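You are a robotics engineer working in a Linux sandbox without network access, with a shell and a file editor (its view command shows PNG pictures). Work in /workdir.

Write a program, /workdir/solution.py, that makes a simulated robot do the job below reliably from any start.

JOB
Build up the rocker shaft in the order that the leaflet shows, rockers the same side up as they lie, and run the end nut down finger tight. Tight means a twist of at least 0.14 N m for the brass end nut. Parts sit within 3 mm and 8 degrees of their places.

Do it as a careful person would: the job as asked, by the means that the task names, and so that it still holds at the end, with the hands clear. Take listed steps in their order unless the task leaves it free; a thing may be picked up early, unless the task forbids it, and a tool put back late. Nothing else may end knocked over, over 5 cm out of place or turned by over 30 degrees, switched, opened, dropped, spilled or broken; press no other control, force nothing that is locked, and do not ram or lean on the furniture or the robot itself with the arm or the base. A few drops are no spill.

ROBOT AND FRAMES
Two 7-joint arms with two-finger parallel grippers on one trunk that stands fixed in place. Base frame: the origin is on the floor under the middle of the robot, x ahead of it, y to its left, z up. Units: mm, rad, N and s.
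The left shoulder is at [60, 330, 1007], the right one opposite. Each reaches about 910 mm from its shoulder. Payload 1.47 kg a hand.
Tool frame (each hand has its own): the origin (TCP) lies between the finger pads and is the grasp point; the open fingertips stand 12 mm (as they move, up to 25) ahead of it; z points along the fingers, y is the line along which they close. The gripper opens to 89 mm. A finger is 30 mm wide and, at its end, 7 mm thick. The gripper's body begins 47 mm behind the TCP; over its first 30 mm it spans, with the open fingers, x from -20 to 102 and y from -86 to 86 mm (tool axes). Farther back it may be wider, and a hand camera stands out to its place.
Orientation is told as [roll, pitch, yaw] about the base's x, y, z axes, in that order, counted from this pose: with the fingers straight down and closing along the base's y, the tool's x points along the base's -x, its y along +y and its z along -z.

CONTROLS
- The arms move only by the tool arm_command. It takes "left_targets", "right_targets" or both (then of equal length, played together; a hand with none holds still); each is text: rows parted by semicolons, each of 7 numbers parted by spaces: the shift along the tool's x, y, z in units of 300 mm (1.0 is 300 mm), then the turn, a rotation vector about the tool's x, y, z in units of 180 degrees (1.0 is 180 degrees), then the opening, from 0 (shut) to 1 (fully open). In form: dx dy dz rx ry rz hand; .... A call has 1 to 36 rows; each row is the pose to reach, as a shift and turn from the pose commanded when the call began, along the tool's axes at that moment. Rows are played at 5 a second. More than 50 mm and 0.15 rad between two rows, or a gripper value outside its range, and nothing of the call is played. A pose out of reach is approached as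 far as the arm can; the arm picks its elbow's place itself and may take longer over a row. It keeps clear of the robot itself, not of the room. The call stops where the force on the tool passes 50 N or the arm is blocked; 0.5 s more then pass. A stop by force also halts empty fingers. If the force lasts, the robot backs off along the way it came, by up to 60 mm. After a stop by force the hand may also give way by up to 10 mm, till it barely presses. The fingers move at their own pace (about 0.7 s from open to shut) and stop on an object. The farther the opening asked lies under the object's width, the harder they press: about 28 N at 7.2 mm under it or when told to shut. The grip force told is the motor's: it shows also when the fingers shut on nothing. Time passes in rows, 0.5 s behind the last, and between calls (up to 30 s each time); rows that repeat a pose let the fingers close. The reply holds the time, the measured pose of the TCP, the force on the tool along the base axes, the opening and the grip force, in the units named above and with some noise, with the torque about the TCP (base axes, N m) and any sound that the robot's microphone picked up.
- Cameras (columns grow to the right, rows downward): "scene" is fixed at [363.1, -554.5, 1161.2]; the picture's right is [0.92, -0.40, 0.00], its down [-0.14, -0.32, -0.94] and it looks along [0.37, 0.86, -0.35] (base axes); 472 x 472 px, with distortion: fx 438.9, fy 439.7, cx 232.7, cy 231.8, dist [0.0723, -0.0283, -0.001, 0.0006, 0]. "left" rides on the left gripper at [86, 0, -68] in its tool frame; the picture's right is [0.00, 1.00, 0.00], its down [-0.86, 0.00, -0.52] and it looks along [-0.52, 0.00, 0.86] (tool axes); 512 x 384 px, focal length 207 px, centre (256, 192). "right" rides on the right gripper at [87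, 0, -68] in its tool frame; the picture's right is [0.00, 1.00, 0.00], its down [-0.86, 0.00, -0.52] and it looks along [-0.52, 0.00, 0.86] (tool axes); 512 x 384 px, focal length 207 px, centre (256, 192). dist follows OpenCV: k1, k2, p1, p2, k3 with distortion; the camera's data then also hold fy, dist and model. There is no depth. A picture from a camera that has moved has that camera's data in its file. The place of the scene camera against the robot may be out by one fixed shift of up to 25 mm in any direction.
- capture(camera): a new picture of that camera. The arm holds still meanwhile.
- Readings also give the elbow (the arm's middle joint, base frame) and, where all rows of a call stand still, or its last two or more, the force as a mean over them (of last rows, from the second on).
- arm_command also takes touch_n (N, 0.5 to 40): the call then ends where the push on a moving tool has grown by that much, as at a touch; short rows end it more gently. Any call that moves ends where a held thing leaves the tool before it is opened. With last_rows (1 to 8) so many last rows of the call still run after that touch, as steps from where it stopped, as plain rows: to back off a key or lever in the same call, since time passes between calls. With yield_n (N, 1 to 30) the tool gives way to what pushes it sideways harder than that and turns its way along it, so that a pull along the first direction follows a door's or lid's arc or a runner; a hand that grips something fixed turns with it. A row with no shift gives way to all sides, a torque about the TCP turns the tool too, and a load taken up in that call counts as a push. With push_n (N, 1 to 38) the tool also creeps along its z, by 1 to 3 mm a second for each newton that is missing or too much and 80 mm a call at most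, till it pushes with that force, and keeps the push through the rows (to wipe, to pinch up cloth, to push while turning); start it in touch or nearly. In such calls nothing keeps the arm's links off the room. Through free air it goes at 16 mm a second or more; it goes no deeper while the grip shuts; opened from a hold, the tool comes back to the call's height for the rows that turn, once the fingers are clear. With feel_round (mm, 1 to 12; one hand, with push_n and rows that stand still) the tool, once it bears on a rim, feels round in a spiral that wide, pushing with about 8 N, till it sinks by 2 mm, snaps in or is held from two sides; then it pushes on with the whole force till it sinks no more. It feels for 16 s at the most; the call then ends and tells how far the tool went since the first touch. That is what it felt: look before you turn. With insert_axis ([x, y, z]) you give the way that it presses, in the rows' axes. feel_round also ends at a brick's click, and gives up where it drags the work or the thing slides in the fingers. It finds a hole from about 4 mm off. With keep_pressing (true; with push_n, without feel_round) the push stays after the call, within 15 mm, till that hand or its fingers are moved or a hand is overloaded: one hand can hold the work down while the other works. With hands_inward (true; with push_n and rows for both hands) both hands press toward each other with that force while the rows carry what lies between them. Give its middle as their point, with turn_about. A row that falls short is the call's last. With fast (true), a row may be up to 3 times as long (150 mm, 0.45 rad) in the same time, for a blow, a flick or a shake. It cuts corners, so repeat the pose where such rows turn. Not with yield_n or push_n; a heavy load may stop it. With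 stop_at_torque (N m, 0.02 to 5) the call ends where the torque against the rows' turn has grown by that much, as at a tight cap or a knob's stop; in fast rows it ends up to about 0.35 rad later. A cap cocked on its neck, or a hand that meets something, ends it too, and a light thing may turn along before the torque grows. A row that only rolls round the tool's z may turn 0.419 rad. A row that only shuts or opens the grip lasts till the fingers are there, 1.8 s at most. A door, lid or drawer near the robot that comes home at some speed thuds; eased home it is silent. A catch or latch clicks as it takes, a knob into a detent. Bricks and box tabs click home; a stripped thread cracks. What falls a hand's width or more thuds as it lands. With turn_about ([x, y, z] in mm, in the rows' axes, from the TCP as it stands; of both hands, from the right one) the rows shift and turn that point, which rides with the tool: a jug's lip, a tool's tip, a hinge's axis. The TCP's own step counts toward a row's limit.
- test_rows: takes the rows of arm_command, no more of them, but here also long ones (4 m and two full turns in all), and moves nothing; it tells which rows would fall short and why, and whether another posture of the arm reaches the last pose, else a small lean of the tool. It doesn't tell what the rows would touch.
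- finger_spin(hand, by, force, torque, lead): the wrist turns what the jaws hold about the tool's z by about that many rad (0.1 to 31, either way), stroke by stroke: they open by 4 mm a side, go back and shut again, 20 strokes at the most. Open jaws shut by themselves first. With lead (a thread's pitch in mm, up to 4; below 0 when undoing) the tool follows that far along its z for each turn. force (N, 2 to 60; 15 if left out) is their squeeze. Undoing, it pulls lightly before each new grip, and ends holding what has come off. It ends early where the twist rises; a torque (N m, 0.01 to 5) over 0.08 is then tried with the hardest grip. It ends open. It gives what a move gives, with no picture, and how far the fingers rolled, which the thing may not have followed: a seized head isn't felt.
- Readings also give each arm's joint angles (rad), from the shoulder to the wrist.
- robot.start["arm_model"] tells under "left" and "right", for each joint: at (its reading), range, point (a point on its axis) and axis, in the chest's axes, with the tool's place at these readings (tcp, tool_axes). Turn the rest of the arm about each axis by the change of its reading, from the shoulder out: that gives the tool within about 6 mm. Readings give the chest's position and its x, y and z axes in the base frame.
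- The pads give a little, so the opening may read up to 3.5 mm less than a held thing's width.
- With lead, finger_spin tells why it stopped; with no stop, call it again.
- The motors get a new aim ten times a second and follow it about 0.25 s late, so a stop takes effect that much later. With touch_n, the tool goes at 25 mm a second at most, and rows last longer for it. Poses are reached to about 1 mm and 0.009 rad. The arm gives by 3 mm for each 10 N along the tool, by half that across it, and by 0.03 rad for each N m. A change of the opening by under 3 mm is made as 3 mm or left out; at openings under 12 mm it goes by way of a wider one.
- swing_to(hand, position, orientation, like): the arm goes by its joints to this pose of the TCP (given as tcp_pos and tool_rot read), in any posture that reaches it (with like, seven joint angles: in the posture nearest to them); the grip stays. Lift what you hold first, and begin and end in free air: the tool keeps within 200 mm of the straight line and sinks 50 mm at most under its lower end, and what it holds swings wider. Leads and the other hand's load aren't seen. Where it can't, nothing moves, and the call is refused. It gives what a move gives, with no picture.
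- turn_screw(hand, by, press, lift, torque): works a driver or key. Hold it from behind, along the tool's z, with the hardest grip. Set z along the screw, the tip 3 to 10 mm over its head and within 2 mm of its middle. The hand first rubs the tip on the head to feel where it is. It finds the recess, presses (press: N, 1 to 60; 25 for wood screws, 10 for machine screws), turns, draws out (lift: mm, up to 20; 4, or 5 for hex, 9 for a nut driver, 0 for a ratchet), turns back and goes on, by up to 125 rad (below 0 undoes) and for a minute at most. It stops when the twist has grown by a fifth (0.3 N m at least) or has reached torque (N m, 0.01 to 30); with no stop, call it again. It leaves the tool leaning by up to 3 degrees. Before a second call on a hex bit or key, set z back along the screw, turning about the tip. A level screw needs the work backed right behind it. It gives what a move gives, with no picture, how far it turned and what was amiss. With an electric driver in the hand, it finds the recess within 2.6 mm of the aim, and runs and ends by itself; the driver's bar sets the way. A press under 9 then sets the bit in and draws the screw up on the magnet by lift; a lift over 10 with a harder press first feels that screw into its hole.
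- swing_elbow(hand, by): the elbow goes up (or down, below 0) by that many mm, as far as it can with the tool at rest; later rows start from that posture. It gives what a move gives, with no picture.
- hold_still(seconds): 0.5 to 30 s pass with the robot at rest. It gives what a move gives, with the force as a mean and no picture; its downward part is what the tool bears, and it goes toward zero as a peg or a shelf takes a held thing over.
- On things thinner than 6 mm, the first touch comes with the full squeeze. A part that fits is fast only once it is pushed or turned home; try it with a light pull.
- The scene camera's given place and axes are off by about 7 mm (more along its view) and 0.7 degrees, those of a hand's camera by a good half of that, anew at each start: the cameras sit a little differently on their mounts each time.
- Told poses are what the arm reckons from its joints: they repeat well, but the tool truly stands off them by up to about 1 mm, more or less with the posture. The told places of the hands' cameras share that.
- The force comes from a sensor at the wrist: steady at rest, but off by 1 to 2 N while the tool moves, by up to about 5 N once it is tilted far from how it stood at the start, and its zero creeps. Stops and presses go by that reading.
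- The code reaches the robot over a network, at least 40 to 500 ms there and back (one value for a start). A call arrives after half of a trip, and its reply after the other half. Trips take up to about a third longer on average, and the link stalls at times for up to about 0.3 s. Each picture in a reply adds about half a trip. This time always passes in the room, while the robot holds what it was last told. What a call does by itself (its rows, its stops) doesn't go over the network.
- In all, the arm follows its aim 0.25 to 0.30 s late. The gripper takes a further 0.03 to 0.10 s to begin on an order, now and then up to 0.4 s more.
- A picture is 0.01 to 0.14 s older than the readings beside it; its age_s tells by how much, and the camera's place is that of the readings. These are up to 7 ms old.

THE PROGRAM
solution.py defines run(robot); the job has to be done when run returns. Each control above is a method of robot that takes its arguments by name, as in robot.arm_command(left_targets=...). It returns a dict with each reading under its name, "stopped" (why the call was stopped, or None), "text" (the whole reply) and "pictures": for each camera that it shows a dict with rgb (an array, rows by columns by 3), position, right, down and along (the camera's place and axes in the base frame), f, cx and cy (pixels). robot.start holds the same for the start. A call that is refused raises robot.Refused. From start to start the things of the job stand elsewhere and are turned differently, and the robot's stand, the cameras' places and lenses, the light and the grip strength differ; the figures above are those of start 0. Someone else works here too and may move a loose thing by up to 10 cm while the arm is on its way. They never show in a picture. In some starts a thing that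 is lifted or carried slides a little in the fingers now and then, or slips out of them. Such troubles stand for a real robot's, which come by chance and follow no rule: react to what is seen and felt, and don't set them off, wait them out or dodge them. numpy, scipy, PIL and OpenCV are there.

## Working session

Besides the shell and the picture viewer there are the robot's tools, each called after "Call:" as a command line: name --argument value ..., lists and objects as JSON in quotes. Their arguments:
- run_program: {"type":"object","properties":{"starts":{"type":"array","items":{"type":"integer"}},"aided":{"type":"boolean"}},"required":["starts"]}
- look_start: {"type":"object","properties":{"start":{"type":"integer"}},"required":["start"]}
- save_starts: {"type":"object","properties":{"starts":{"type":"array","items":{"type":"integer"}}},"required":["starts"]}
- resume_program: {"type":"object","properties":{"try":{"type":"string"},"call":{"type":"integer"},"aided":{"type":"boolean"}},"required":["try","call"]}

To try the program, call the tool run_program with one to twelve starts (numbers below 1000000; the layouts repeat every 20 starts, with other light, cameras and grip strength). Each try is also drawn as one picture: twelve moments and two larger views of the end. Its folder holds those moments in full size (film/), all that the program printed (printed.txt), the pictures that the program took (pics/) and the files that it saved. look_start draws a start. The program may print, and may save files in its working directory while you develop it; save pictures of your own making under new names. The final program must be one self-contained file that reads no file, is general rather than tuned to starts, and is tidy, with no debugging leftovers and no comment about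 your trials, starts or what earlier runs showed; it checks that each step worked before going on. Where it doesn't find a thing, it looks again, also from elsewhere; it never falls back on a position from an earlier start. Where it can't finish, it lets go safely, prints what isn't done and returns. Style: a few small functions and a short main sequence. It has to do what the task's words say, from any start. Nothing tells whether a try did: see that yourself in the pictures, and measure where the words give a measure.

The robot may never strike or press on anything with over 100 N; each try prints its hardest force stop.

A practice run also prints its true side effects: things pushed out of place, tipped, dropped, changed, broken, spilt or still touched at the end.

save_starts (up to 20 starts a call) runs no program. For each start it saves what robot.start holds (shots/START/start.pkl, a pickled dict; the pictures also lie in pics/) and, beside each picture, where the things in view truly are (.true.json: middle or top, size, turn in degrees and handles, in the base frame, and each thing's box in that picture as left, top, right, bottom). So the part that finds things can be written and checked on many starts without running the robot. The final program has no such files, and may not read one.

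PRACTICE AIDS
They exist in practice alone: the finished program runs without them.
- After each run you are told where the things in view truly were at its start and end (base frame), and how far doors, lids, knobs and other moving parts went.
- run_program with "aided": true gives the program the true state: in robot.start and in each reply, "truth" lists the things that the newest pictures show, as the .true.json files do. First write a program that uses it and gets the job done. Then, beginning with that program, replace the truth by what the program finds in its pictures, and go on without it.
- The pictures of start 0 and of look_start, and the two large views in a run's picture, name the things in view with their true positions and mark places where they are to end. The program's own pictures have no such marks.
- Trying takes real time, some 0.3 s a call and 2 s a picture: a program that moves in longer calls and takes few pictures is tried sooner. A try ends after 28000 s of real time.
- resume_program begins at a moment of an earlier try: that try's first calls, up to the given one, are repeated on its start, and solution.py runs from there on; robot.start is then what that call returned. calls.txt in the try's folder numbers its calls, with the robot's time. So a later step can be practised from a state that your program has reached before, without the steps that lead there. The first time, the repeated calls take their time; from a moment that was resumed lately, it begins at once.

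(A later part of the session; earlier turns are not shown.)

```bash
cd /workdir; cat src/c_see.py src/c2_find.py
```

```text
# ---------------------------------------------------------------- seeing

class View:
    """A picture of a hand's camera, with the camera's place set right."""

    def __init__(self, picture, hand):
        self.hand = hand
        self.eye = hand.pos + hand.axes @ hand.mount
        self.axes = np.c_[picture["right"], picture["down"], picture["along"]]
        self.focal, self.centre = picture["f"], np.array([picture["cx"], picture["cy"]]) - 0.5
        self.rgb = gaussian_filter(picture["rgb"].astype(np.float32), (0.6, 0.6, 0))
        self.logs = np.log(self.rgb + 6)
        self.free = np.ones(self.rgb.shape[:2], np.float32)
        self.hide(hand.pos + np.array(list(product(*box))) @ hand.axes.T
                  for box in hand_boxes(hand.width)[:8])

    def project(self, points):
        local = (points - self.eye) @ self.axes
        return self.centre + self.focal * local[..., :2] / np.maximum(local[..., 2:], 1)

    def hide(self, solids):
        for solid in solids:
            hull = cv2.convexHull(self.project(solid.reshape(-1, 3)).round().astype(np.int32))
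            cv2.fillConvexPoly(self.free, hull, 0)
            cv2.polylines(self.free, [hull], True, 0, 3)

    def learn_wood(self, middle):
        """Takes the board's colour from round the stand's plate; tells whether that is in sight."""
        pixels = self.project(middle + np.vstack([disc(r, 0, 0, corners=60)[0] for r in (100, 115, 130)]))
        logs = sample(self.logs, pixels)[sample(self.free, pixels) > 0.9]
        if len(logs) > 40:
            self.hand.wood = np.median(logs, 0)
            self.__dict__.pop("colours", None)
        return len(logs) > 40

    @cached_property
    def colours(self):
        """For each colour, how surely each pixel has it."""
        tint = self.logs - self.hand.wood
        tint[..., ::2] -= tint[..., 1:2]
        odds = {colour: (1 + (((tint[..., [0, 2, 1]] - mean) / spread) ** 2).sum(2) / 4) ** -3
                for colour, (mean, spread) in COLOURS.items()}
        total = sum(odds.values()) + 0.002
        shares = {colour: np.float32(odd / total) for colour, odd in odds.items()}
        return shares | {"yellowish": np.float32(np.clip(1 - tint[..., 2] / 0.15, 0, 1))}


def sample(image, pixels):
    flat = pixels.reshape(-1, pixels.shape[-2], 2).astype(np.float32)
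    values = cv2.remap(image, flat, None, cv2.INTER_LINEAR)
    return values.reshape(pixels.shape[:-1] + image.shape[2:])


def outline(view, solids):
    """Points on the unhidden outline of some prisms, and the outward ways in the picture."""
    points, ways, hulls = [], [], []
    for solid in solids:
        corners = solid.reshape(-1, 3)
        hull = corners[cv2.convexHull(view.project(corners).astype(np.float32), returnPoints=False)[:, 0]]
        pixels = view.project(hull)
        sides = np.roll(pixels, -1, 0) - pixels
        lengths = np.linalg.norm(sides, axis=1) + 1e-9
        outward = sides[:, ::-1] * [1, -1] / lengths[:, None]
        along = np.interp(np.arange(0, lengths.sum() - 0.1, max(1.0, lengths.sum() / 150)),
                          np.r_[0, lengths.cumsum()], np.arange(len(hull) + 1))
        side, share = along.astype(int), along[:, None] % 1
        points.append(hull[side] * (1 - share) + np.roll(hull, -1, 0)[side] * share)
        ways.append(outward[side])
        hulls.append((outward, (pixels * outward).sum(1)))
    points, ways = np.vstack(points), np.vstack(ways)
    pixels = view.project(points)
    keep = sample(view.free, pixels) > 0.9
    for outward, offsets in hulls:
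        keep &= ((pixels + 0.7 * ways) @ outward.T > offsets).any(1)
    return points[keep], ways[keep]


def colour_step(view, thing, pixels, ways):
    """How much more of the thing's colour there is inside the outline than outside."""
    image = view.colours[thing.kind.colour]
    return sum(sample(image, pixels - gap * ways) - sample(image, pixels + gap * ways)
               for gap in (1.0, 2.5)) / 2


def edge_step(view, thing, pixels, ways):
    """How sharply the picture changes across the outline."""
    change = sample(view.rgb, pixels - 0.7 * ways) - sample(view.rgb, pixels + 0.7 * ways)
    return np.sqrt(np.linalg.norm(change, axis=-1) + 2)


def settle(views, thing, measure, steps, rounds):
    """Shifts and turns a thing by ever smaller steps to where its outline fits the views best."""
    steps = np.array(steps, float) * [1, 1, 1, thing.kind.period > 0]
    grid = np.array(list(product(*[(0, -1, 1, -2, 2) if step else (0,) for step in steps])))
    for moves in (grid * steps / 2 ** halvings for halvings in range(rounds)):
        turns = Rotation.from_euler("z", moves[:, 3:], degrees=True).as_matrix().transpose(0, 2, 1)
        scores = np.zeros(len(moves))
        for view in views:
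            points, ways = outline(view, thing.solids(shown=True))
            if len(points) > 12:
                moved = (points - thing.pos) @ turns + thing.pos + moves[:, None, :3]
                scores += measure(view, thing, view.project(moved), ways).mean(1) / len(views)
        best = moves[scores.argmax()]
        thing = Thing(thing.name, thing.pos + best[:3], thing.heading + best[3], scores.max())
    return thing


def calibrate(picture, hand):
    """The camera's true place on the hand, from the edges of the open fingers."""
    half = hand.width / 2
    edges = [((-14.53, half, -18), (-14.53, half, 7), (-1, -1, 0)),  # two ends and the way out
             ((-11, half, 11.75), (11, half, 11.75), (0, -1, 1)),
             ((16.43, half + 6.35, -3), (16.43, half + 6.35, 8), (1, 1, 0))]
    view, points, ways = View(picture, hand), [], []
    for edge in np.array([np.multiply(edge, (1, side, 1)) for edge in edges for side in (1, -1)]):
        line = hand.pos + np.linspace(edge[0], edge[1], 12) @ hand.axes.T
        ends = view.project(np.array([line[0], line[-1], line[0] + hand.axes @ edge[2]]))
        way = (ends[1] - ends[0])[::-1] * [1, -1]
        points.append(line)
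        ways += [way * np.sign(way @ (ends[2] - ends[0])) / np.linalg.norm(way)] * len(line)
    points, ways, grey = np.vstack(points), np.array(ways), view.rgb.mean(2)
    dark = np.median(sample(grey, view.project(points) - 7 * ways))
    shift = np.zeros(3)
    for reach, step, gap, ceiling in ((10, 1, 1.5, dark + 35), (4, 0.3, 0.8, 255), (4, 0.08, 0.8, 255)):
        shifts = shift + step * np.array(list(product(range(-reach, reach + 1), repeat=3)))
        pixels, image = view.project(points - (shifts @ hand.axes.T)[:, None]), np.minimum(grey, ceiling)
        rise = sample(image, pixels + gap * ways) - sample(image, pixels - gap * ways)
        shift = shifts[np.sqrt(np.maximum(rise, 0) + 4).sum(1).argmax()]
    return hand.mount + shift


def best_fit(views, guesses, steps=(2, 2, 0, 4)):
    """The guess that fits the thing's colour best, set onto the edges in the views."""
    rough = max((settle(views, guess, colour_step, steps, 3) for guess in guesses),
                key=lambda thing: thing.score)
    fine = settle(views, rough, edge_step, np.multiply(steps, 0.4), 4)
    return settle(views, fine, colour_step, (0, 0, 0, 0), 1)


@lru_cache
def templates(name, cell):
    """For each heading, weights that are high on a thing's footprint and low round it."""
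    found = {}
    for heading in range(0, int(KINDS[name].period) or 1, 15):
        mask = np.zeros((57, 57), np.uint8)
        for solid in Thing(name, np.zeros(3), heading).solids(shown=True):
            cv2.fillConvexPoly(mask, np.round(solid[0, :, :2] / cell + 28).astype(np.int32), 1)
        ring = cv2.dilate(mask, np.ones((9, 9))) - cv2.dilate(mask, np.ones((3, 3)))
        cv2.circle(mask, (28, 28), 7 // cell, 0, -1)
        found[heading] = np.float32(mask / mask.sum() - ring / ring.sum())
    return found


def grid_round(middle, reach, cell):
    ticks = np.arange(-reach, reach + 1, cell)
    return middle + np.dstack(np.meshgrid(ticks, ticks, 0.0))


def search(view, name, spots, count=1, allowed=True):
    """Things of a kind on a square grid of spots, from the likeliest few places."""
    kind, cell = KINDS[name], spots[0, 1, 0] - spots[0, 0, 0]
    pixels = view.project(spots + (kind.shown or kind.solids)[0][..., 2].mean() * UP)
    colour, weights = sample(view.colours[kind.colour], pixels), templates(name, round(cell))
    scores = np.array([cv2.filter2D(colour, -1, image) for image in weights.values()])
    best, found = scores.max(0) * sample(view.free, pixels) * allowed, []
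    while len(found) < count and best.max() > 0.15:
        row, column = np.unravel_index(best.argmax(), best.shape)
        cv2.circle(best, (int(column), int(row)), 11, 0, -1)
        heading = list(weights)[scores[:, row, column].argmax()]
        guesses = [Thing(name, spots[row, column], heading + turn) for turn in {0, kind.period / 2}]
        found.append(best_fit([view], guesses, (cell, cell, 0, 4)))
    return [thing for thing in found if thing.score > kind.match]


def red_patches(view):
    """The ways from the camera to the larger red patches in its picture."""
    red = (view.logs[..., 0] - view.logs[..., 1:].max(2) > 0.42) & (view.free > 0)
    red = cv2.morphologyEx(red.astype(np.uint8), cv2.MORPH_CLOSE, np.ones((7, 7)))
    stats, middles = cv2.connectedComponentsWithStats(red)[2:]
    rays = [view.axes @ np.r_[middle - view.centre, view.focal]
            for middle in middles[1:][stats[1:, cv2.CC_STAT_AREA] > 150]]
    return [ray / np.linalg.norm(ray) for ray in rays]


def find_stand(views):
    """The stand, from its red plate in two pictures; the label on the plate tells its heading."""
    def label_brightness(stand):
        label = np.array([stand.at(x, y, PLATE_TOP) for x in (-58, -52) for y in range(-30, 31, 5)])
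        return sum(sample(view.logs, view.project(label)).mean() for view in views)

    stands = []
    for rays in product(*map(red_patches, views)):
        ranges = np.linalg.lstsq(np.c_[rays[0], -rays[1]], views[1].eye - views[0].eye, rcond=None)[0]
        a, b = (view.eye + ray * length for view, ray, length in zip(views, rays, ranges))
        pos = (a + b) / 2 - PLATE_TOP * UP
        if np.linalg.norm(a - b) < 30 and 150 < min(ranges) and max(ranges) < 1100:
            if all(view.learn_wood(pos) for view in views):
                guesses = [Thing("stand", pos, heading) for heading in range(0, 90, 15)]
                stands.append(best_fit(views, guesses, (5, 5, 5, 4)))
    stand = max(stands, key=lambda thing: thing.score, default=None)
    if stand and stand.score > stand.kind.match and all(view.learn_wood(stand.pos) for view in views):
        return max((replace(stand, heading=wrap(stand.heading + turn)) for turn in (0, 90, 180, 270)),
                   key=label_brightness)
    return None


def find_board(views, stand):
    """The board under the stand, its x axis pointing away from the robot."""
    boards = [board for view in views for board in search(view, "board", grid_round(stand.pos, 600, 15))]
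    if not boards:
        return None
    rough = max(boards, key=lambda board: board.score)
    board = best_fit(views, [replace(rough, pos=rough.at(0, y, 0)) for y in (-24, 0, 24)], (4, 4, 0, 0.5))
    return replace(board, heading=wrap(board.heading, 180))


def find_parts(view, bench):
    """The loose parts on and round the board."""
    view.hide(bench.stand.solids()[1:] + [solid for part in bench.stack() for solid in part.solids()])
    spots = bench.ground(grid_round(bench.board.pos, 440, 2))
    ahead = (spots - bench.board.pos) @ toward(bench.board.heading)
    return [part for name in sorted(set(ORDER))
            for part in search(view, name, spots, 8, (ahead > -260) & (ahead < 190))]


def locate(view, part):
    """A part as a close view shows it; None if it is not where it was, or is something else."""
    names = [name for name in KINDS if KINDS[name].colour == part.kind.colour]
    spots = grid_round(part.pos, 10, 10).reshape(-1, 3)
    best = best_fit([view], [replace(part, name=name, pos=spot) for name in names for spot in spots])
    if best.name != part.name or best.score < part.kind.match or best.distance(part) > 10:
        return None
    turn = wrap(best.heading - part.heading, part.kind.period) if part.kind.period else 0.0
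    return replace(best, heading=part.heading + turn) if abs(turn) < 12 else None


def read_seat(view, bench, seat):
    """The part as it sits at this seat on the shaft; None if it is not there."""
    rest = bench.stand.pos[2] + SHAFT_TOP - seat.pos[2]
    if rest > seat.kind.height:
        view.hide([seat.pos + disc(9, seat.kind.height, rest)])
    guesses = [replace(seat, heading=seat.heading + turn)
               for turn in range(0, int(seat.kind.period) or 1, 15)]
    part = best_fit([view], guesses, (1.5, 1.5, 0, 4))
    return part if part.score > 0.8 * seat.kind.match else None
```

```bash
cd /workdir; cat src/d_plan.py
```

```text
# ---------------------------------------------------------------- planning

class Relief:
    """How high things stand over each spot of the bench, with a margin round them."""
    SPAN = 700

    def __init__(self, board, things, margin):
        self.corner = board.pos[:2] - self.SPAN
        leaflet = board.pos + block(190, 600, -600, 600, 0, 270) @ spin(board.heading).T
        solids = [leaflet] + [solid for thing in [board, *things] for solid in thing.solids()]
        tops = np.full((2 * self.SPAN,) * 2, board.pos[2] - BOARD_THICKNESS, np.float32)
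        for solid in sorted(solids, key=lambda solid: solid[1, 0, 2]):
            cells = np.round(solid[1, :, :2] - self.corner).astype(np.int32)
            cv2.fillConvexPoly(tops, cells, float(solid[1, 0, 2]))
        kernel = cv2.getStructuringElement(cv2.MORPH_ELLIPSE, (2 * margin + 1,) * 2)
        self.tops = cv2.dilate(tops, kernel)

    def under(self, points):
        cells = np.clip(np.round(points[..., :2] - self.corner), 0, 2 * self.SPAN - 1).astype(int)
        return self.tops[cells[..., 1], cells[..., 0]]

    def clearance(self, points):
        """How far the points stay above everything, at the least."""
        return (points[:, 2] - self.under(points)).min()


class Bench:
    """What is known of the work: the stand, its board, the parts on the shaft and the loose ones."""

    def __init__(self, hands, stand, board):
        self.hands, self.stand, self.board = hands, stand, board
        self.fitted = []
        self.seen = {hand: [] for hand in hands}
        self.aims = {}  # for a hand and its lean: where it sees the shaft, from the stand's middle

    def seat(self, name, index=None):
        """Where a part is to sit; by default on top of those that are fitted."""
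        level = FIRST_SEAT + sum(KINDS[below].height for below in self.fitted[:index])
        return Thing(name, self.stand.at(0, 0, SHOULDER if name == "nut" else level), self.stand.heading)

    def loose(self):
        """The parts that were seen lying about, no more of a kind than are still to be fitted."""
        left, parts = Counter(ORDER) - Counter(self.fitted), []
        for part in sorted(sum(self.seen.values(), []), key=lambda part: -part.score):
            if left[part.name] > 0 and all(part.distance(other) > 22 for other in parts):
                left[part.name] -= 1
                parts.append(part)
        return parts

    def forget(self, part):
        for hand, parts in self.seen.items():
            self.seen[hand] = [other for other in parts if other.distance(part) > 22]

    def over_shaft(self, seat):
        return replace(seat, pos=np.r_[seat.pos[:2], self.stand.pos[2] + SHAFT_TOP + HEADROOM])

    def stack(self):
        return [self.seat(name, index) for index, name in enumerate(self.fitted)]

    def relief(self, without=None, margin=2):
        others = [part for part in self.loose() if part is not without]
        return Relief(self.board, [self.stand, *self.stack(), *others], margin)

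    def ground(self, spots):
        """The spots, set down on the bench, the board or the stand's plate."""
        tops = np.minimum(Relief(self.board, [self.stand], 0).under(spots), self.stand.pos[2] + PLATE_TOP)
        return np.concatenate([spots[..., :2], tops[..., None]], -1)

    def side_of(self, thing):
        """The hand on whose side of the stand a thing lies."""
        return self.hands[int((thing.pos - self.stand.pos) @ toward(self.board.heading + 90) < 0)]


def arm_points(hand, joints, width):
    """Points on the outside of the hand and the forearm in a posture."""
    pos, axes, points, _ = hand.chain.forward(joints)
    spine = np.vstack([np.linspace(points[3], points[4], 25), np.linspace(points[4], points[6], 8)])
    ring = disc(55, -50, 0, corners=20)[0] * [[[1, 1, 0.4]], [[0.6, 0.6, 1]]]
    forearm = (spine[:, None] + ring.reshape(-1, 3)).reshape(-1, 3)
    return np.vstack([pos + hand_points(round(width)) @ axes.T, forearm])


@dataclass(frozen=True)
class Grip:
    """How a hand holds a part."""
    hand: Hand
    heading: float  # of the hand, less that of the part
    point: tuple
    width: float
    lean: float
    play: float = 14.0  # between the open fingers and the part
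    slack: tuple = (0.0, 0.0)  # how far ahead of its aim and above it the hand has closed

    def pose(self, part):
        """The TCP and the tool's axes, the fingers ending just over the part's underside."""
        heading, lean = part.heading + self.heading, np.radians(self.lean)
        over = fingertip(self.width) * np.cos(lean) + 15 * np.sin(lean) + 1.5 + self.slack[1]
        ahead = 7.0 * self.lean / LEAN - self.slack[0]
        return part.at(*self.point, over) - ahead * toward(heading), tool_axes(heading, self.lean)

    def awkwardness(self, part):
        return abs(wrap(part.heading + self.heading + 55 * self.hand.outward))

    def hover(self, part, relief):
        """The posture from which the hand comes down round the part; None where it cannot."""
        pos, axes = self.pose(part)
        for width in (self.width + self.play, self.width):
            if relief.clearance(pos + hand_points(width) @ axes.T) < 0.5:
                return None
        for joints in self.hand.chain.postures(pos, axes):
            if relief.clearance(arm_points(self.hand, joints, self.width)) > -1:
                above = self.hand.chain.solve(pos + HOVER * UP, axes, joints)
                if above is not None:
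                    return above
        return None


def grips(bench, part, leans, plays=(14, 8)):
    """The ways to hold a part, the easier first."""
    found = [Grip(hand, *grip, lean, play) for hand in bench.hands for grip in part.kind.grips
             for lean in leans for play in plays]
    return sorted(found, key=lambda grip: (grip.hand is not bench.side_of(part), -grip.play,
                                           grip.awkwardness(part)))


def gate_to(bench, grip, seat):
    """The posture beside the shaft's end from which a grip gets to a seat; None if there is none."""
    chain = grip.hand.chain
    pos, axes = grip.pose(bench.over_shaft(seat))
    back = (chain.points[0] - pos if grip.lean == 0 else -axes[:, 2]) * [1, 1, 0]
    for joints in chain.postures(pos, axes):
        gate = chain.solve(pos + 110 * back / np.linalg.norm(back), axes, joints)
        if gate is not None and chain.solve(*grip.pose(seat), joints) is not None:
            return gate
    return None


def seat_for(bench, grip, name):
    """The next seat, turned to suit the hand where the part is round; None if it is out of reach."""
    seats = [bench.seat(name)]
    if KINDS[name].period < 360:
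        seats = [replace(seats[0], heading=-grip.hand.outward * way - grip.heading) for way in (60, 30, 120)]
    return next((seat for seat in seats if gate_to(bench, grip, seat) is not None), None)


def carrying_grip(bench, part, relief):
    """A grip that takes the part from where it lies onto the shaft, with its first posture."""
    for grip in grips(bench, part, [0 if part.name == "nut" else LEAN]):
        hover = None if grip.point[1] else grip.hover(part, relief)
        if hover is not None and seat_for(bench, grip, part.name):
            return grip, hover
    return None


def better_place(bench, part, relief):
    """A grip, its postures and a free place, for a part that cannot be carried from where it is."""
    roomy = bench.relief(part, margin=25)
    spots = [bench.board.at(x, y, 0) for x in (-110, -70, -30) for y in range(-270, 271, 30)]
    places = [Thing(part.name, spot, bench.stand.heading) for spot in spots]
    places = [place for place in sorted(places, key=part.distance)
              if roomy.clearance(np.vstack([solid[0] for solid in place.solids()])) > -1]
    places = list(islice((place for place in places if carrying_grip(bench, place, relief)), 4))
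    for grip in grips(bench, part, (0, 20, LEAN)):
        hover = grip.hover(part, relief)
        for place in places if hover is not None else ():
            for turn in range(0, 360, int(part.kind.period) or 30):
                turned = replace(place, heading=place.heading + turn)
                there = grip.hover(turned, relief)
                if there is not None:
                    return grip, hover, turned, there
    return None


def travel(bench, hand, goal):
    """Swings the arm to a posture, by a detour nearer the robot where something is in the way."""
    def clear(a, b):
        for joints in np.linspace(a, b, 30):
            points = arm_points(hand, joints, hand.width)
            if hand.grip:
                points = np.vstack([points, hand.chain.forward(joints)[0] + disc(38, -32, 0)[0]])
            if relief.clearance(points) < 5:
                return False
        return True

    def detours(joints):
        pos, axes = hand.chain.forward(joints)[:2]
        found = [hand.chain.solve(np.array([pos[0] - by, pos[1], bench.stand.pos[2] + 300]), axes, joints)
                 for by in (40, 200)] + [np.r_[hand.rest[:4], joints[4:]]]
        return [[]] + [[way] for way in found if way is not None and abs(way[2]) < 1.0]

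    def length(route):
        return np.linalg.norm(np.diff([hand.joints] + route, axis=0), axis=1).sum() + len(route)

    if goal is None:
        raise Trouble(f"the {hand.side} arm cannot reach far enough")
    routes = sorted((out + back + [goal] for out in detours(hand.joints) for back in detours(goal)), key=length)
    for margin in (20, 4):
        relief = bench.relief(margin=margin)
        for route in routes:
            if all(map(clear, [hand.joints] + route, route)) and all(map(hand.swing, route)):
                return
    raise Trouble(f"the {hand.side} arm found no free way")
```

```bash
cd /workdir; cat src/e_steps.py; cat dev/rec.py
```

```text
# ---------------------------------------------------------------- looking round

def park(bench, hand):
    """Draws a hand back in front of its shoulder."""
    if np.linalg.norm(hand.pos - hand.home) > 20:
        travel(bench, hand, hand.rest)


def go(bench, hand, joints):
    """Brings one arm to a posture with the other one out of its way."""
    for other in bench.hands:
        if other is not hand:
            park(bench, other)
    travel(bench, hand, joints)


def find_work(hands):
    """Looks ahead with both hands till the stand and its board are found."""
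    for inward, lean in ((40, 30), (10, 30), (60, 10), (20, 0)):
        for hand in hands:
            hand.swing(hand.posture(hand.home, -inward * hand.outward, lean))
        views = [hand.look() for hand in hands]
        stand = find_stand(views)
        board = stand and find_board(views, stand)
        if board:
            return Bench(hands, stand, board)
    raise Trouble("the stand was not found")


def follow_stand(bench, view):
    """Takes note where the view shows that the stand has been moved; tells whether it has."""
    old = bench.stand
    for new in search(view, "stand", grid_round(old.pos, 200, 4)):
        turn = wrap(new.heading - old.heading, 90)
        if new.distance(old) > 9 or abs(turn) > 4:
            bench.stand = replace(new, heading=old.heading + turn)
            bench.aims.clear()
    return bench.stand is not old


def survey(bench, hand, attempt):
    """Looks over the hand's side of the board, from another place at each attempt."""
    lookouts = [(-75, 240, 248), (-140, 200, 240), (-100, 320, 200)]
    joints = [hand.posture(bench.board.at(x, y * hand.outward, z), bench.board.heading - 90 * hand.outward, 5)
              for x, y, z in np.roll(lookouts, -attempt, 0)]
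    go(bench, hand, next((found for found in joints if found is not None), None))
    hand.open(hand.FULL_OPENING)
    view = hand.look()
    follow_stand(bench, view)
    bench.seen[hand] = [part for part in find_parts(view, bench) if bench.side_of(part) is hand]


def look_down_on(bench, grip, seat):
    """Goes over a seat, the open fingers on both sides of the shaft, and takes a picture."""
    hand = grip.hand
    go(bench, hand, gate_to(bench, grip, seat))
    hand.open(grip.width + 20)
    pos, axes = grip.pose(seat)
    hand.move(pos + HOVER * UP, axes)
    return hand.look()


def back_off(hand):
    """Draws the hand away from the shaft."""
    back = hand.axes[:, 0] * [1, 1, 0]
    hand.move(hand.pos + 100 * back / np.linalg.norm(back))


def measure_stand(bench):
    """Sets the stand's place, height and heading right from a close look with each hand."""
    fits = []
    for hand in bench.hands:
        grip = Grip(hand, 0, (0, 0), 60, LEAN)
        view = look_down_on(bench, grip, seat_for(bench, grip, "collar"))
        back_off(hand)
        view.hide(bench.stand.solids()[1:])
        fits.append(best_fit([view], [bench.stand], (3, 3, 3, 1)))
        if fits[-1].score < bench.stand.kind.match:
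            raise Trouble("the stand is not where it was")
    pos = np.mean([fit.pos for fit in fits], 0)
    bench.stand = Thing("stand", pos, np.mean([fit.heading for fit in fits]))
    bench.board = replace(bench.board, pos=np.r_[bench.board.pos[:2], pos[2]])
    bench.aims = {(hand, LEAN): (fit.pos - pos) * [1, 1, 0] for hand, fit in zip(bench.hands, fits)}
    print("STAND", [(fit.pos, fit.heading, fit.score) for fit in fits])


def take_aim(bench, grip, name):
    """Looks at the shaft just as the hand looks at a loose part, so that its errors cancel."""
    view = look_down_on(bench, grip, seat_for(bench, grip, name))
    back_off(grip.hand)
    if bench.fitted:
        top = read_seat(view, bench, bench.stack()[-1])
    else:
        top = next(iter(search(view, "stand", grid_round(bench.stand.pos, 160, 4))), None)
    if top is None:
        raise Trouble("the shaft is not where it was")
    bench.aims[grip.hand, grip.lean] = (top.pos - bench.stand.pos) * [1, 1, 0]
    print("AIM", bench.aims[grip.hand, grip.lean], top.score)


# ---------------------------------------------------------------- taking parts

def check_hold(hand, name):
    if not hand.holds():
        raise Trouble(f"the {name} slipped from the fingers")


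def let_go(hand, width):
    hand.grip = None
    hand.open(width)
    hand.move(hand.pos + HOVER * UP)


def close_on(grip, part):
    """Comes down round a part, feeling for anything in the way, and shuts the fingers on it."""
    hand = grip.hand
    pos, axes = grip.pose(part)
    hand.move(pos + 35 * UP, axes)
    for _ in range(2):
        if hand.move(pos, axes, step=4, touch_n=5) or hand.pos[2] < pos[2] + 3:
            hand.open(0)
            miss = hand.pos - pos
            hand.grip = replace(grip, slack=(miss @ toward(part.heading + grip.heading), miss[2]))
            break
    if not hand.holds():
        let_go(hand, grip.width + grip.play)
        raise Trouble(f"the {part.name} did not come between the fingers")


def pick_up(bench, grip, part, hover):
    hand = grip.hand
    go(bench, hand, hover)
    hand.open(grip.width + grip.play)
    found = locate(hand.look(), part)
    if found is None:
        raise Trouble(f"the {part.name} is not where it was")
    print("FOUND", found.name, found.pos, found.heading, found.score)
    close_on(grip, found)
    bench.forget(found)
    hand.origin = found, hover
    hand.move(hand.pos + HOVER * UP)
    check_hold(hand, part.name)


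def set_down(bench, hand, place, hover):
    grip = hand.grip
    travel(bench, hand, hover)
    pos, axes = grip.pose(place)
    hand.move(pos + 25 * UP, axes)
    hand.move(pos, axes, step=3, touch_n=4)
    let_go(hand, grip.width + grip.play)


def fetch(bench, name, attempt):
    """Picks up a part of this kind, ready for the shaft; returns the hand that holds it."""
    def candidates():
        return sorted((part for part in bench.loose() if part.name == name), key=lambda part: part.pos[0])

    sides = {bench.side_of(part) for part in candidates()}
    for hand in bench.hands:
        if hand in sides or not sides or attempt > 1:
            survey(bench, hand, attempt)
    for part in candidates():
        plan = carrying_grip(bench, part, bench.relief(part))
        if plan:
            grip, hover = plan
            if (grip.hand, grip.lean) not in bench.aims:
                take_aim(bench, grip, name)
            pick_up(bench, grip, part, hover)
            return grip.hand
    for part in candidates():
        plan = better_place(bench, part, bench.relief(part))
        if plan:
            grip, hover, *place = plan
            pick_up(bench, grip, part, hover)
            set_down(bench, grip.hand, *place)
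            raise Trouble(f"the {name} had to be laid elsewhere first")
    raise Trouble(f"no {name} was found within reach")


def empty_hands(bench):
    """Lays a part that is still held back where it lay."""
    for hand in bench.hands:
        if hand.holds():
            set_down(bench, hand, *hand.origin)
        elif hand.grip:
            hand.grip = None
            hand.open(45)


# ---------------------------------------------------------------- fitting parts

def bring_over_shaft(bench, hand, name):
    """Holds the part just over the shaft's end; returns its seat as this hand sees it."""
    grip = replace(hand.grip, slack=(0, 0))
    seat = seat_for(bench, grip, name)
    travel(bench, hand, seat and gate_to(bench, grip, seat))
    check_hold(hand, name)
    if follow_stand(bench, hand.look()):
        raise Trouble("the stand has been moved")
    seat = replace(seat, pos=seat.pos + bench.aims[hand, grip.lean])
    hand.move(*hand.grip.pose(bench.over_shaft(seat)))
    return seat


def slide_on(bench, hand, seat):
    """Feels the held part onto the shaft and carries it down; tells whether it went on."""
    def level():
        return hand.pos[2] - low[2] + bottom

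    def sink(to, **options):
        hand.move(np.r_[aim, low[2] + to - bottom], axes, **options)

    low, axes = hand.grip.pose(seat)
    aim, bottom = low[:2], seat.pos[2] - bench.stand.pos[2]
    for radius in (4, 6, 8):
        sink(max(bottom, SHOULDER - 16), step=2.5, touch_n=3)
        if hand.holds() and level() > SHOULDER - 6:
            hand.feel_down(radius)
            aim = hand.pos[:2]
        if not hand.holds() or level() < SHOULDER - 6:
            break
    else:
        return False
    for _ in range(3):
        if hand.holds() and level() > bottom + 1.5:
            sink(bottom + 0.5, step=6, touch_n=8)
    return True


def inspect(bench, grip, seat):
    """Lets go at the seat and looks down on it; returns the part as it sits there, if it does."""
    hand = grip.hand
    hand.grip = None
    hand.open(grip.width + 14)
    pos, axes = grip.pose(seat)
    hand.move(np.r_[hand.pos[:2], max(hand.pos[2], pos[2] + 40)])
    hand.move(pos + HOVER * UP, axes)
    part = read_seat(hand.look(), bench, seat)
    back_off(hand)
    if part:
        print("SEATED", part.name, part.pos - seat.pos, part.heading - seat.heading, part.score)
    return part


def straighten(bench, part):
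    """Takes the top part by its hub and turns it toward its heading; returns it as it sits then."""
    turn = wrap(bench.stand.heading - part.heading)
    for share, grip in product((1, 0.5, 0.25), grips(bench, part, [LEAN], [14])):
        turned = replace(part, heading=part.heading + share * turn)
        if abs(share * turn) < 70 and not grip.point[1]:
            if all(gate_to(bench, grip, seat) is not None for seat in (part, turned)):
                part = read_seat(look_down_on(bench, grip, part), bench, part) or part
                try:
                    close_on(grip, part)
                except Trouble:
                    back_off(grip.hand)
                    return part
                turned = replace(part, heading=turned.heading)
                pos, axes = grip.hand.grip.pose(turned)
                grip.hand.move(pos + 0.5 * UP, axes, turn_about=...)
                return inspect(bench, grip, turned) or part
    return part


def fit_part(bench, name, attempt):
    hand = fetch(bench, name, attempt)
    grip = hand.grip
    seat = bring_over_shaft(bench, hand, name)
    if hand.holds() and not slide_on(bench, hand, seat):
        hand.move(hand.pos + 25 * UP)
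        back_off(hand)
        del bench.aims[hand, LEAN]
        raise Trouble(f"the {name} did not go onto the shaft")
    part = inspect(bench, grip, seat)
    if part is None:
        raise Trouble(f"the {name} is not on the shaft")
    bench.aims[hand, LEAN] += (part.pos - seat.pos) / 2
    bench.fitted.append(name)


def fit_nut(bench, name, attempt):
    hand = fetch(bench, name, attempt)
    grip = hand.grip
    seat = bring_over_shaft(bench, hand, name)
    low, axes = grip.pose(seat)
    tight = False
    if hand.holds():
        hand.move(low + 4 * UP, axes, step=1.5, touch_n=3)
        print("TOUCH", hand.pos - low)
        for _ in range(3):
            tight = hand.screw(20)
            print("LEVEL", hand.pos - low)
            if tight or hand.pos[2] < low[2] - 2:
                break
    nut = inspect(bench, grip, seat)
    if nut is None or not tight:
        raise Trouble("the nut is not tight")
    bench.fitted.append(name)


def persist(step, bench, name):
    """Tries a step till it has worked."""
    for attempt in range(10):
        try:
            return step(bench, name, attempt)
        except Trouble as trouble:
            print(f"{trouble}; trying again")
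            empty_hands(bench)
    raise Trouble(f"the {name} could not be fitted")


def run(robot):
    hands = [Hand(robot, side) for side in ("left", "right")]
    bench = find_work(hands)
    measure_stand(bench)
    for name in ORDER:
        persist(fit_nut if name == "nut" else fit_part, bench, name)
    for hand in hands:
        park(bench, hand)
# ---- recorder
import pickle, sys, traceback
class Recorder:
    def __init__(s): s.log=[]; s.truth=None; s.n=0; s.t=0
    def bind(s, robot): s.robot=robot; s.start=robot.start; s.Refused=robot.Refused; s.last=robot.start; s.truth=robot.start.get('truth'); pickle.dump(robot.start,open('start.pkl','wb')); return s
    def __getattr__(s, name):
        def call(**kw):
            s.n+=1
            who='>'.join(f.name for f in traceback.extract_stack()[:-1] if f.name not in('call','run','<module>','real_run','move','look','fit_part','_run_module_as_main','_run_code'))[-60:]
            try: r=getattr(s.robot,name)(**kw)
            except s.Refused as e:
                print('   #%d %s REFUSED %s'%(s.n,who,e)); raise
            if r.get('truth') is not None: s.truth=r['truth']
            if name=='capture':
                fr=sys._getframe(2); loc={k:(v.name,v.pos,v.heading) for k,v in fr.f_locals.items() if isinstance(v,Thing)}
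                b=fr.f_locals.get('bench')
                s.log.append(dict(n=s.n,who=who,side=kw['camera'],pic={k:v for k,v in r['pictures'][kw['camera']].items() if k!='rgb'},read={k:v for k,v in s.last.items() if k not in('pictures','truth','text')},truth=r.get('truth'),things=loc,fitted=list(b.fitted) if b else []))
                pickle.dump(s.log,open('log.pkl','wb')); print('   #%d %s picture'%(s.n,who))
            else:
                s.last=r; side=kw.get('hand') or ('left' if 'left_targets' in kw else 'right')
                snd=[l for l in r['text'].split('\n') if 'heard' in l]
                print('   #%d t%.0f %s %s %s p%s w%.1f F%s q%s %s %s'%(s.n,r['t'],who,side[0],name[:5],np.round(r[side+'_tcp_pos'],1).tolist(),r[side+'_width'],np.round(r[side+'_wrist_force'],1).tolist(),np.round(r[side+'_joint angles'],1).tolist(),r['stopped'] or '',snd or ''))
            return r
        return call
REC=Recorder()
real_run=run
def run(robot):
    try: real_run(REC.bind(robot))
    except Exception: traceback.print_exc(file=sys.stdout)
    print('end t',REC.last['t'],' '*2500)
```

```bash
cd /workdir; ls runs | tail -30; cat dev/summ.py; python dev/summ.py runs/013_*17* | tail -70
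```

```text
006_start2
006_start3
006_start4
006_start5
007_start12
007_start23
007_start3
007_start32
008_start0
008_start3
009_start10
009_start11
009_start12
009_start13
009_start6
009_start7
009_start8
009_start9
010_start8
011_start8
012_start14
012_start15
012_start16
012_start17
013_start12
013_start14
013_start15
013_start16
013_start17
013_start3
import sys,re
for run in sys.argv[1:]:
    L=open(run+'/printed.txt').read().split('\n'); out=[]; n=0
    for l in L:
        m=re.match(r'   #(\d+)',l)
        if m:
            n=int(m[1])
            if 'feel_down' in l: out.append('F')
            if 'REFUSED' in l: out.append('R')
            if 'left the tool' in l: out.append('\n    #%d LOST %s'%(n,l.split()[2][-40:]+' '+re.search(r'p\[.*?\]',l)[0]))
            continue
        l=re.sub(r'np.float64|array','',l); l=re.sub(r'(\d\.\d)\d+',r'\1',l); l=re.sub(r' +',' ',l).strip()
        if not l or l.startswith('FOUND') or l.startswith('File') or l.startswith('~') or l.startswith('^'): continue
        if l.startswith('SEATED'):
            h=float(l.split(']')[1].split()[0]); out.append('%s:%.0f'%(l.split()[1][:3],(h+180)%360-180))
        elif l.startswith('SPIN'): out.append('spin'+(re.search(r'rolled[^|]*',l) or [''])[0][6:70])
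        else: out.append('\n    #%d %s |'%(n,l[:130]))
    print(run,' '.join(out))
runs/013_start17 
    #15 STAND [(([684.3, 156.8, 749.9]), (0.0), (0.6)), (([685.9, 159.7, 751.4]), (0.4), (0.5))] | F bla:-1 F ped:1 blu:1 spr:0 F bla:-0 ped:-2 F blu:-1 spr:0 bla:-1 R R R R R R R R R R R R ped:1 F blu:0 F col:0 
    #302 AIM [-0.1 2.7 0. ] 0.6 | 
    #315 TOUCH [ 0.0 -0.5 8.6] | spin: 20.0'] 
    #316 LEVEL [ 0.4 -1.0 1.9] | spin: 16.5'] 
    #317 LEVEL [ 0.6 -0.7 -3.6] | nut:5 
    #322 the nut is not tight; trying again | 
    #328 no nut was found within reach; trying again | 
    #334 no nut was found within reach; trying again | 
    #340 no nut was found within reach; trying again | 
    #346 no nut was found within reach; trying again | 
    #352 no nut was found within reach; trying again | 
    #358 no nut was found within reach; trying again | 
    #364 no nut was found within reach; trying again | 
    #370 no nut was found within reach; trying again | 
    #376 no nut was found within reach; trying again | 
    #376 Traceback (most recent call last): | 
    #376 try: real_run(REC.bind(robot)) | 
    #376 persist(fit_nut if name == "nut" else fit_part, bench, name) | 
    #376 raise Trouble(f"the {name} could not be fitted") | 
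    #376 <run_path>.Trouble: the nut could not be fitted | 
    #376 end t 848.9 |
```

View /workdir/start0/pics/000_scene.png

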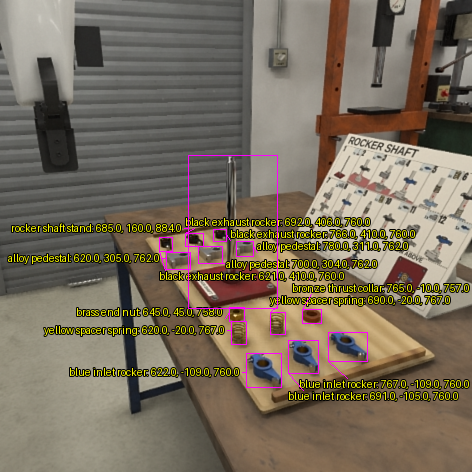

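```bash
cd /workdir; grep -n -E "^   #(31[3-9]|32[0-2]) |SPIN|LEVEL|TOUCH" runs/013_start17/printed.txt | cut -c1-260; echo; grep -E "SPIN|LEVEL|TOUCH|screw" runs/013_start14/printed.txt runs/013_start15/printed.txt | cut -c1-330; python dev/summ.py runs/013_start16 runs/013_start3 | cut -c1-200 | head -70
```

```text
340:   #313 persist>fit_nut>bring_over_shaft picture
341:   #314 t595 persist>fit_nut>bring_over_shaft l arm_c p[685.0, 161.2, 1052.2] w26.0 F[0.6, -0.4, -0.1] q[0.3, 0.8, -0.0, 0.7, 0.0, 1.7, 2.3]  
342:   #315 t597 persist>fit_nut l arm_c p[684.9, 160.7, 1040.2] w26.0 F[1.4, -0.7, 0.1] q[0.3, 0.7, -0.0, 0.8, 0.0, 1.6, 2.3] stopped in row 10 (left hand): the force on the tool changed by as much as was asked; the commanded pose now lies on the row's line, 
343:TOUCH [ 0.09207907 -0.5940267   8.69999554]
344:   #316 t661 persist>fit_nut>screw l finge p[685.3, 160.2, 1033.5] w39.2 F[1.1, -0.4, 0.0] q[0.1, 0.8, 0.4, 0.8, -0.2, 1.7, -1.8]  
345:SPIN ['fingers rolled: 20.001']
346:LEVEL [ 0.49207907 -1.0940267   1.99999554]
347:   #317 t722 persist>fit_nut>screw l finge p[685.5, 160.5, 1027.9] w39.2 F[1.1, -0.9, 0.4] q[0.1, 0.8, 0.4, 0.8, -0.3, 1.6, -2.7]  
348:SPIN ['fingers rolled: 16.581']
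349:LEVEL [ 0.69207907 -0.7940267  -3.60000446]
350:   #318 t723 persist>fit_nut>inspect>open l arm_c p[685.5, 160.5, 1027.9] w39.2 F[1.0, -0.8, 0.5] q[0.1, 0.8, 0.4, 0.8, -0.3, 1.6, -2.7]  
351:   #319 t724 persist>fit_nut>inspect l arm_c p[684.8, 159.9, 1056.3] w39.2 F[0.8, -0.5, 0.2] q[0.2, 1.0, 0.4, 0.4, -0.3, 1.9, -2.8]  
352:   #320 t725 persist>fit_nut>inspect l arm_c p[682.3, 160.3, 1061.9] w39.2 F[0.9, -0.5, 0.4] q[0.2, 0.9, 0.4, 0.4, -0.3, 1.9, -2.9]  
353:   #321 persist>fit_nut>inspect picture
354:   #322 t728 persist>fit_nut>inspect>back_off l arm_c p[582.5, 166.5, 1062.3] w39.2 F[1.1, -0.3, 0.4] q[-0.2, 0.3, 0.6, 1.4, -0.2, 1.5, -2.8]  

runs/013_start14/printed.txt:TOUCH [ 0.12934198  0.22917261 10.50001264]
runs/013_start14/printed.txt:   #328 t623 persist>fit_nut>screw l finge p[685.5, 160.5, 1035.5] w39.1 F[0.3, 0.3, 0.2] q[0.1, 0.7, 0.4, 0.8, -0.2, 1.6, -1.8]  
runs/013_start14/printed.txt:SPIN ['fingers rolled: 20.001']
runs/013_start14/printed.txt:LEVEL [ 0.42934198 -0.17082739  3.90001264]
runs/013_start14/printed.txt:   #329 t683 persist>fit_nut>screw l finge p[685.0, 160.1, 1031.9] w39.1 F[0.2, 0.0, 0.1] q[0.0, 0.7, 0.5, 0.9, -0.3, 1.6, -2.7]  
runs/013_start14/printed.txt:SPIN ['fingers rolled: 16.581']
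runs/013_start14/printed.txt:LEVEL [-0.07065802 -0.57082739  0.30001264]
runs/013_start14/printed.txt:   #330 t716 persist>fit_nut>screw l finge p[684.7, 160.1, 1031.5] w39.6 F[0.4, 0.1, 0.0] q[0.3, 0.7, 0.0, 0.9, -0.0, 1.6, 0.2] the twist at the wrist rose to the torque asked for 
runs/013_start14/printed.txt:SPIN ['fingers rolled: 4.032']
runs/013_start14/printed.txt:LEVEL [-0.37065802 -0.57082739 -0.09998736]
runs/013_start15/printed.txt:TOUCH [ 0.09835668 -0.60747993  8.50001024]
runs/013_start15/printed.txt:   #316 t606 persist>fit_nut>screw l finge p[685.1, 159.1, 1036.8] w39.3 F[-0.4, -0.1, 0.0] q[0.1, 0.8, 0.3, 0.8, -0.2, 1.6, -1.8]  
runs/013_start15/printed.txt:SPIN ['fingers rolled: 20.001']
runs/013_start15/printed.txt:LEVEL [ 0.29835668 -0.90747993  4.20001024]
runs/013_start15/printed.txt:   #317 t667 persist>fit_nut>screw l finge p[684.1, 159.5, 1033.5] w39.3 F[-0.1, -0.1, 0.3] q[0.1, 0.7, 0.5, 0.9, -0.3, 1.6, -2.7]  
runs/013_start15/printed.txt:SPIN ['fingers rolled: 16.581']
runs/013_start15/printed.txt:LEVEL [-0.70164332 -0.50747993  0.90001024]
runs/013_start15/printed.txt:   #318 t689 persist>fit_nut>screw l finge p[684.6, 159.2, 1033.6] w39.3 F[-0.2, -0.4, -0.2] q[0.3, 0.7, -0.0, 0.9, 0.0, 1.6, 0.3] the twist at the wrist rose to the torque asked for 
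runs/013_start15/printed.txt:SPIN ['fingers rolled: 0.698']
runs/013_start15/printed.txt:LEVEL [-0.20164332 -0.80747993  1.00001024]
runs/013_start16 
    #15 STAND [(([685.4, 156.6, 751.3]), (0.0), (0.4)), (([685.0, 159.5, 751.0]), (-0.0), (0.6))] | F bla:-3 F ped:-1 blu:-0 spr:0 bla:-6 F ped:-0 blu:0 spr:0 bla:-2 R R R R R R R R R R R R F 
    #258 the pedestal is not on the shaft; trying again | 
    #265 no pedestal was found within reach; trying again | 
    #271 no pedestal was found within reach; trying again | 
    #277 no pedestal was found within reach; trying again | 
    #283 no pedestal was found within reach; trying again | 
    #289 no pedestal was found within reach; trying again | 
    #295 no pedestal was found within reach; trying again | 
    #301 no pedestal was found within reach; trying again | 
    #307 no pedestal was found within reach; trying again | 
    #313 no pedestal was found within reach; trying again | 
    #313 Traceback (most recent call last): | 
    #313 try: real_run(REC.bind(robot)) | 
    #313 persist(fit_nut if name == "nut" else fit_part, bench, name) | 
    #313 raise Trouble(f"the {name} could not be fitted") | 
    #313 <run_path>.Trouble: the pedestal could not be fitted | 
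    #313 end t 662.2 |
runs/013_start3 
    #15 STAND [(([684.4, 158.6, 752.0]), (0.3), (0.4)), (([684.4, 160.4, 751.1]), (0.3), (0.6))] | bla:-2 F ped:-1 blu:0 spr:0 F bla:-1 ped:0 F blu:-1 spr:0 
    #198 LOST persist>bring_over_shaft>travel>swing p[653.6, 276.0, 1049.5] 
    #200 the black rocker slipped from the fingers; trying again | 
    #205 no black rocker was found within reach; trying again | 
    #232 the black rocker is not on the shaft; trying again | 
    #241 the black rocker is not where it was; trying again | 
    #248 no black rocker was found within reach; trying again | 
    #257 the black rocker is not where it was; trying again | 
    #267 the black rocker is not where it was; trying again | 
    #274 no black rocker was found within reach; trying again | 
    #280 no black rocker was found within reach; trying again | 
    #286 no black rocker was found within reach; trying again | 
    #286 Traceback (most recent call last): | 
    #286 try: real_run(REC.bind(robot)) | 
    #286 persist(fit_nut if name == "nut" else fit_part, bench, name) | 
    #286 raise Trouble(f"the {name} could not be fitted") | 
    #286 <run_path>.Trouble: the black rocker could not be fitted | 
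    #286 end t 526.2 |
```

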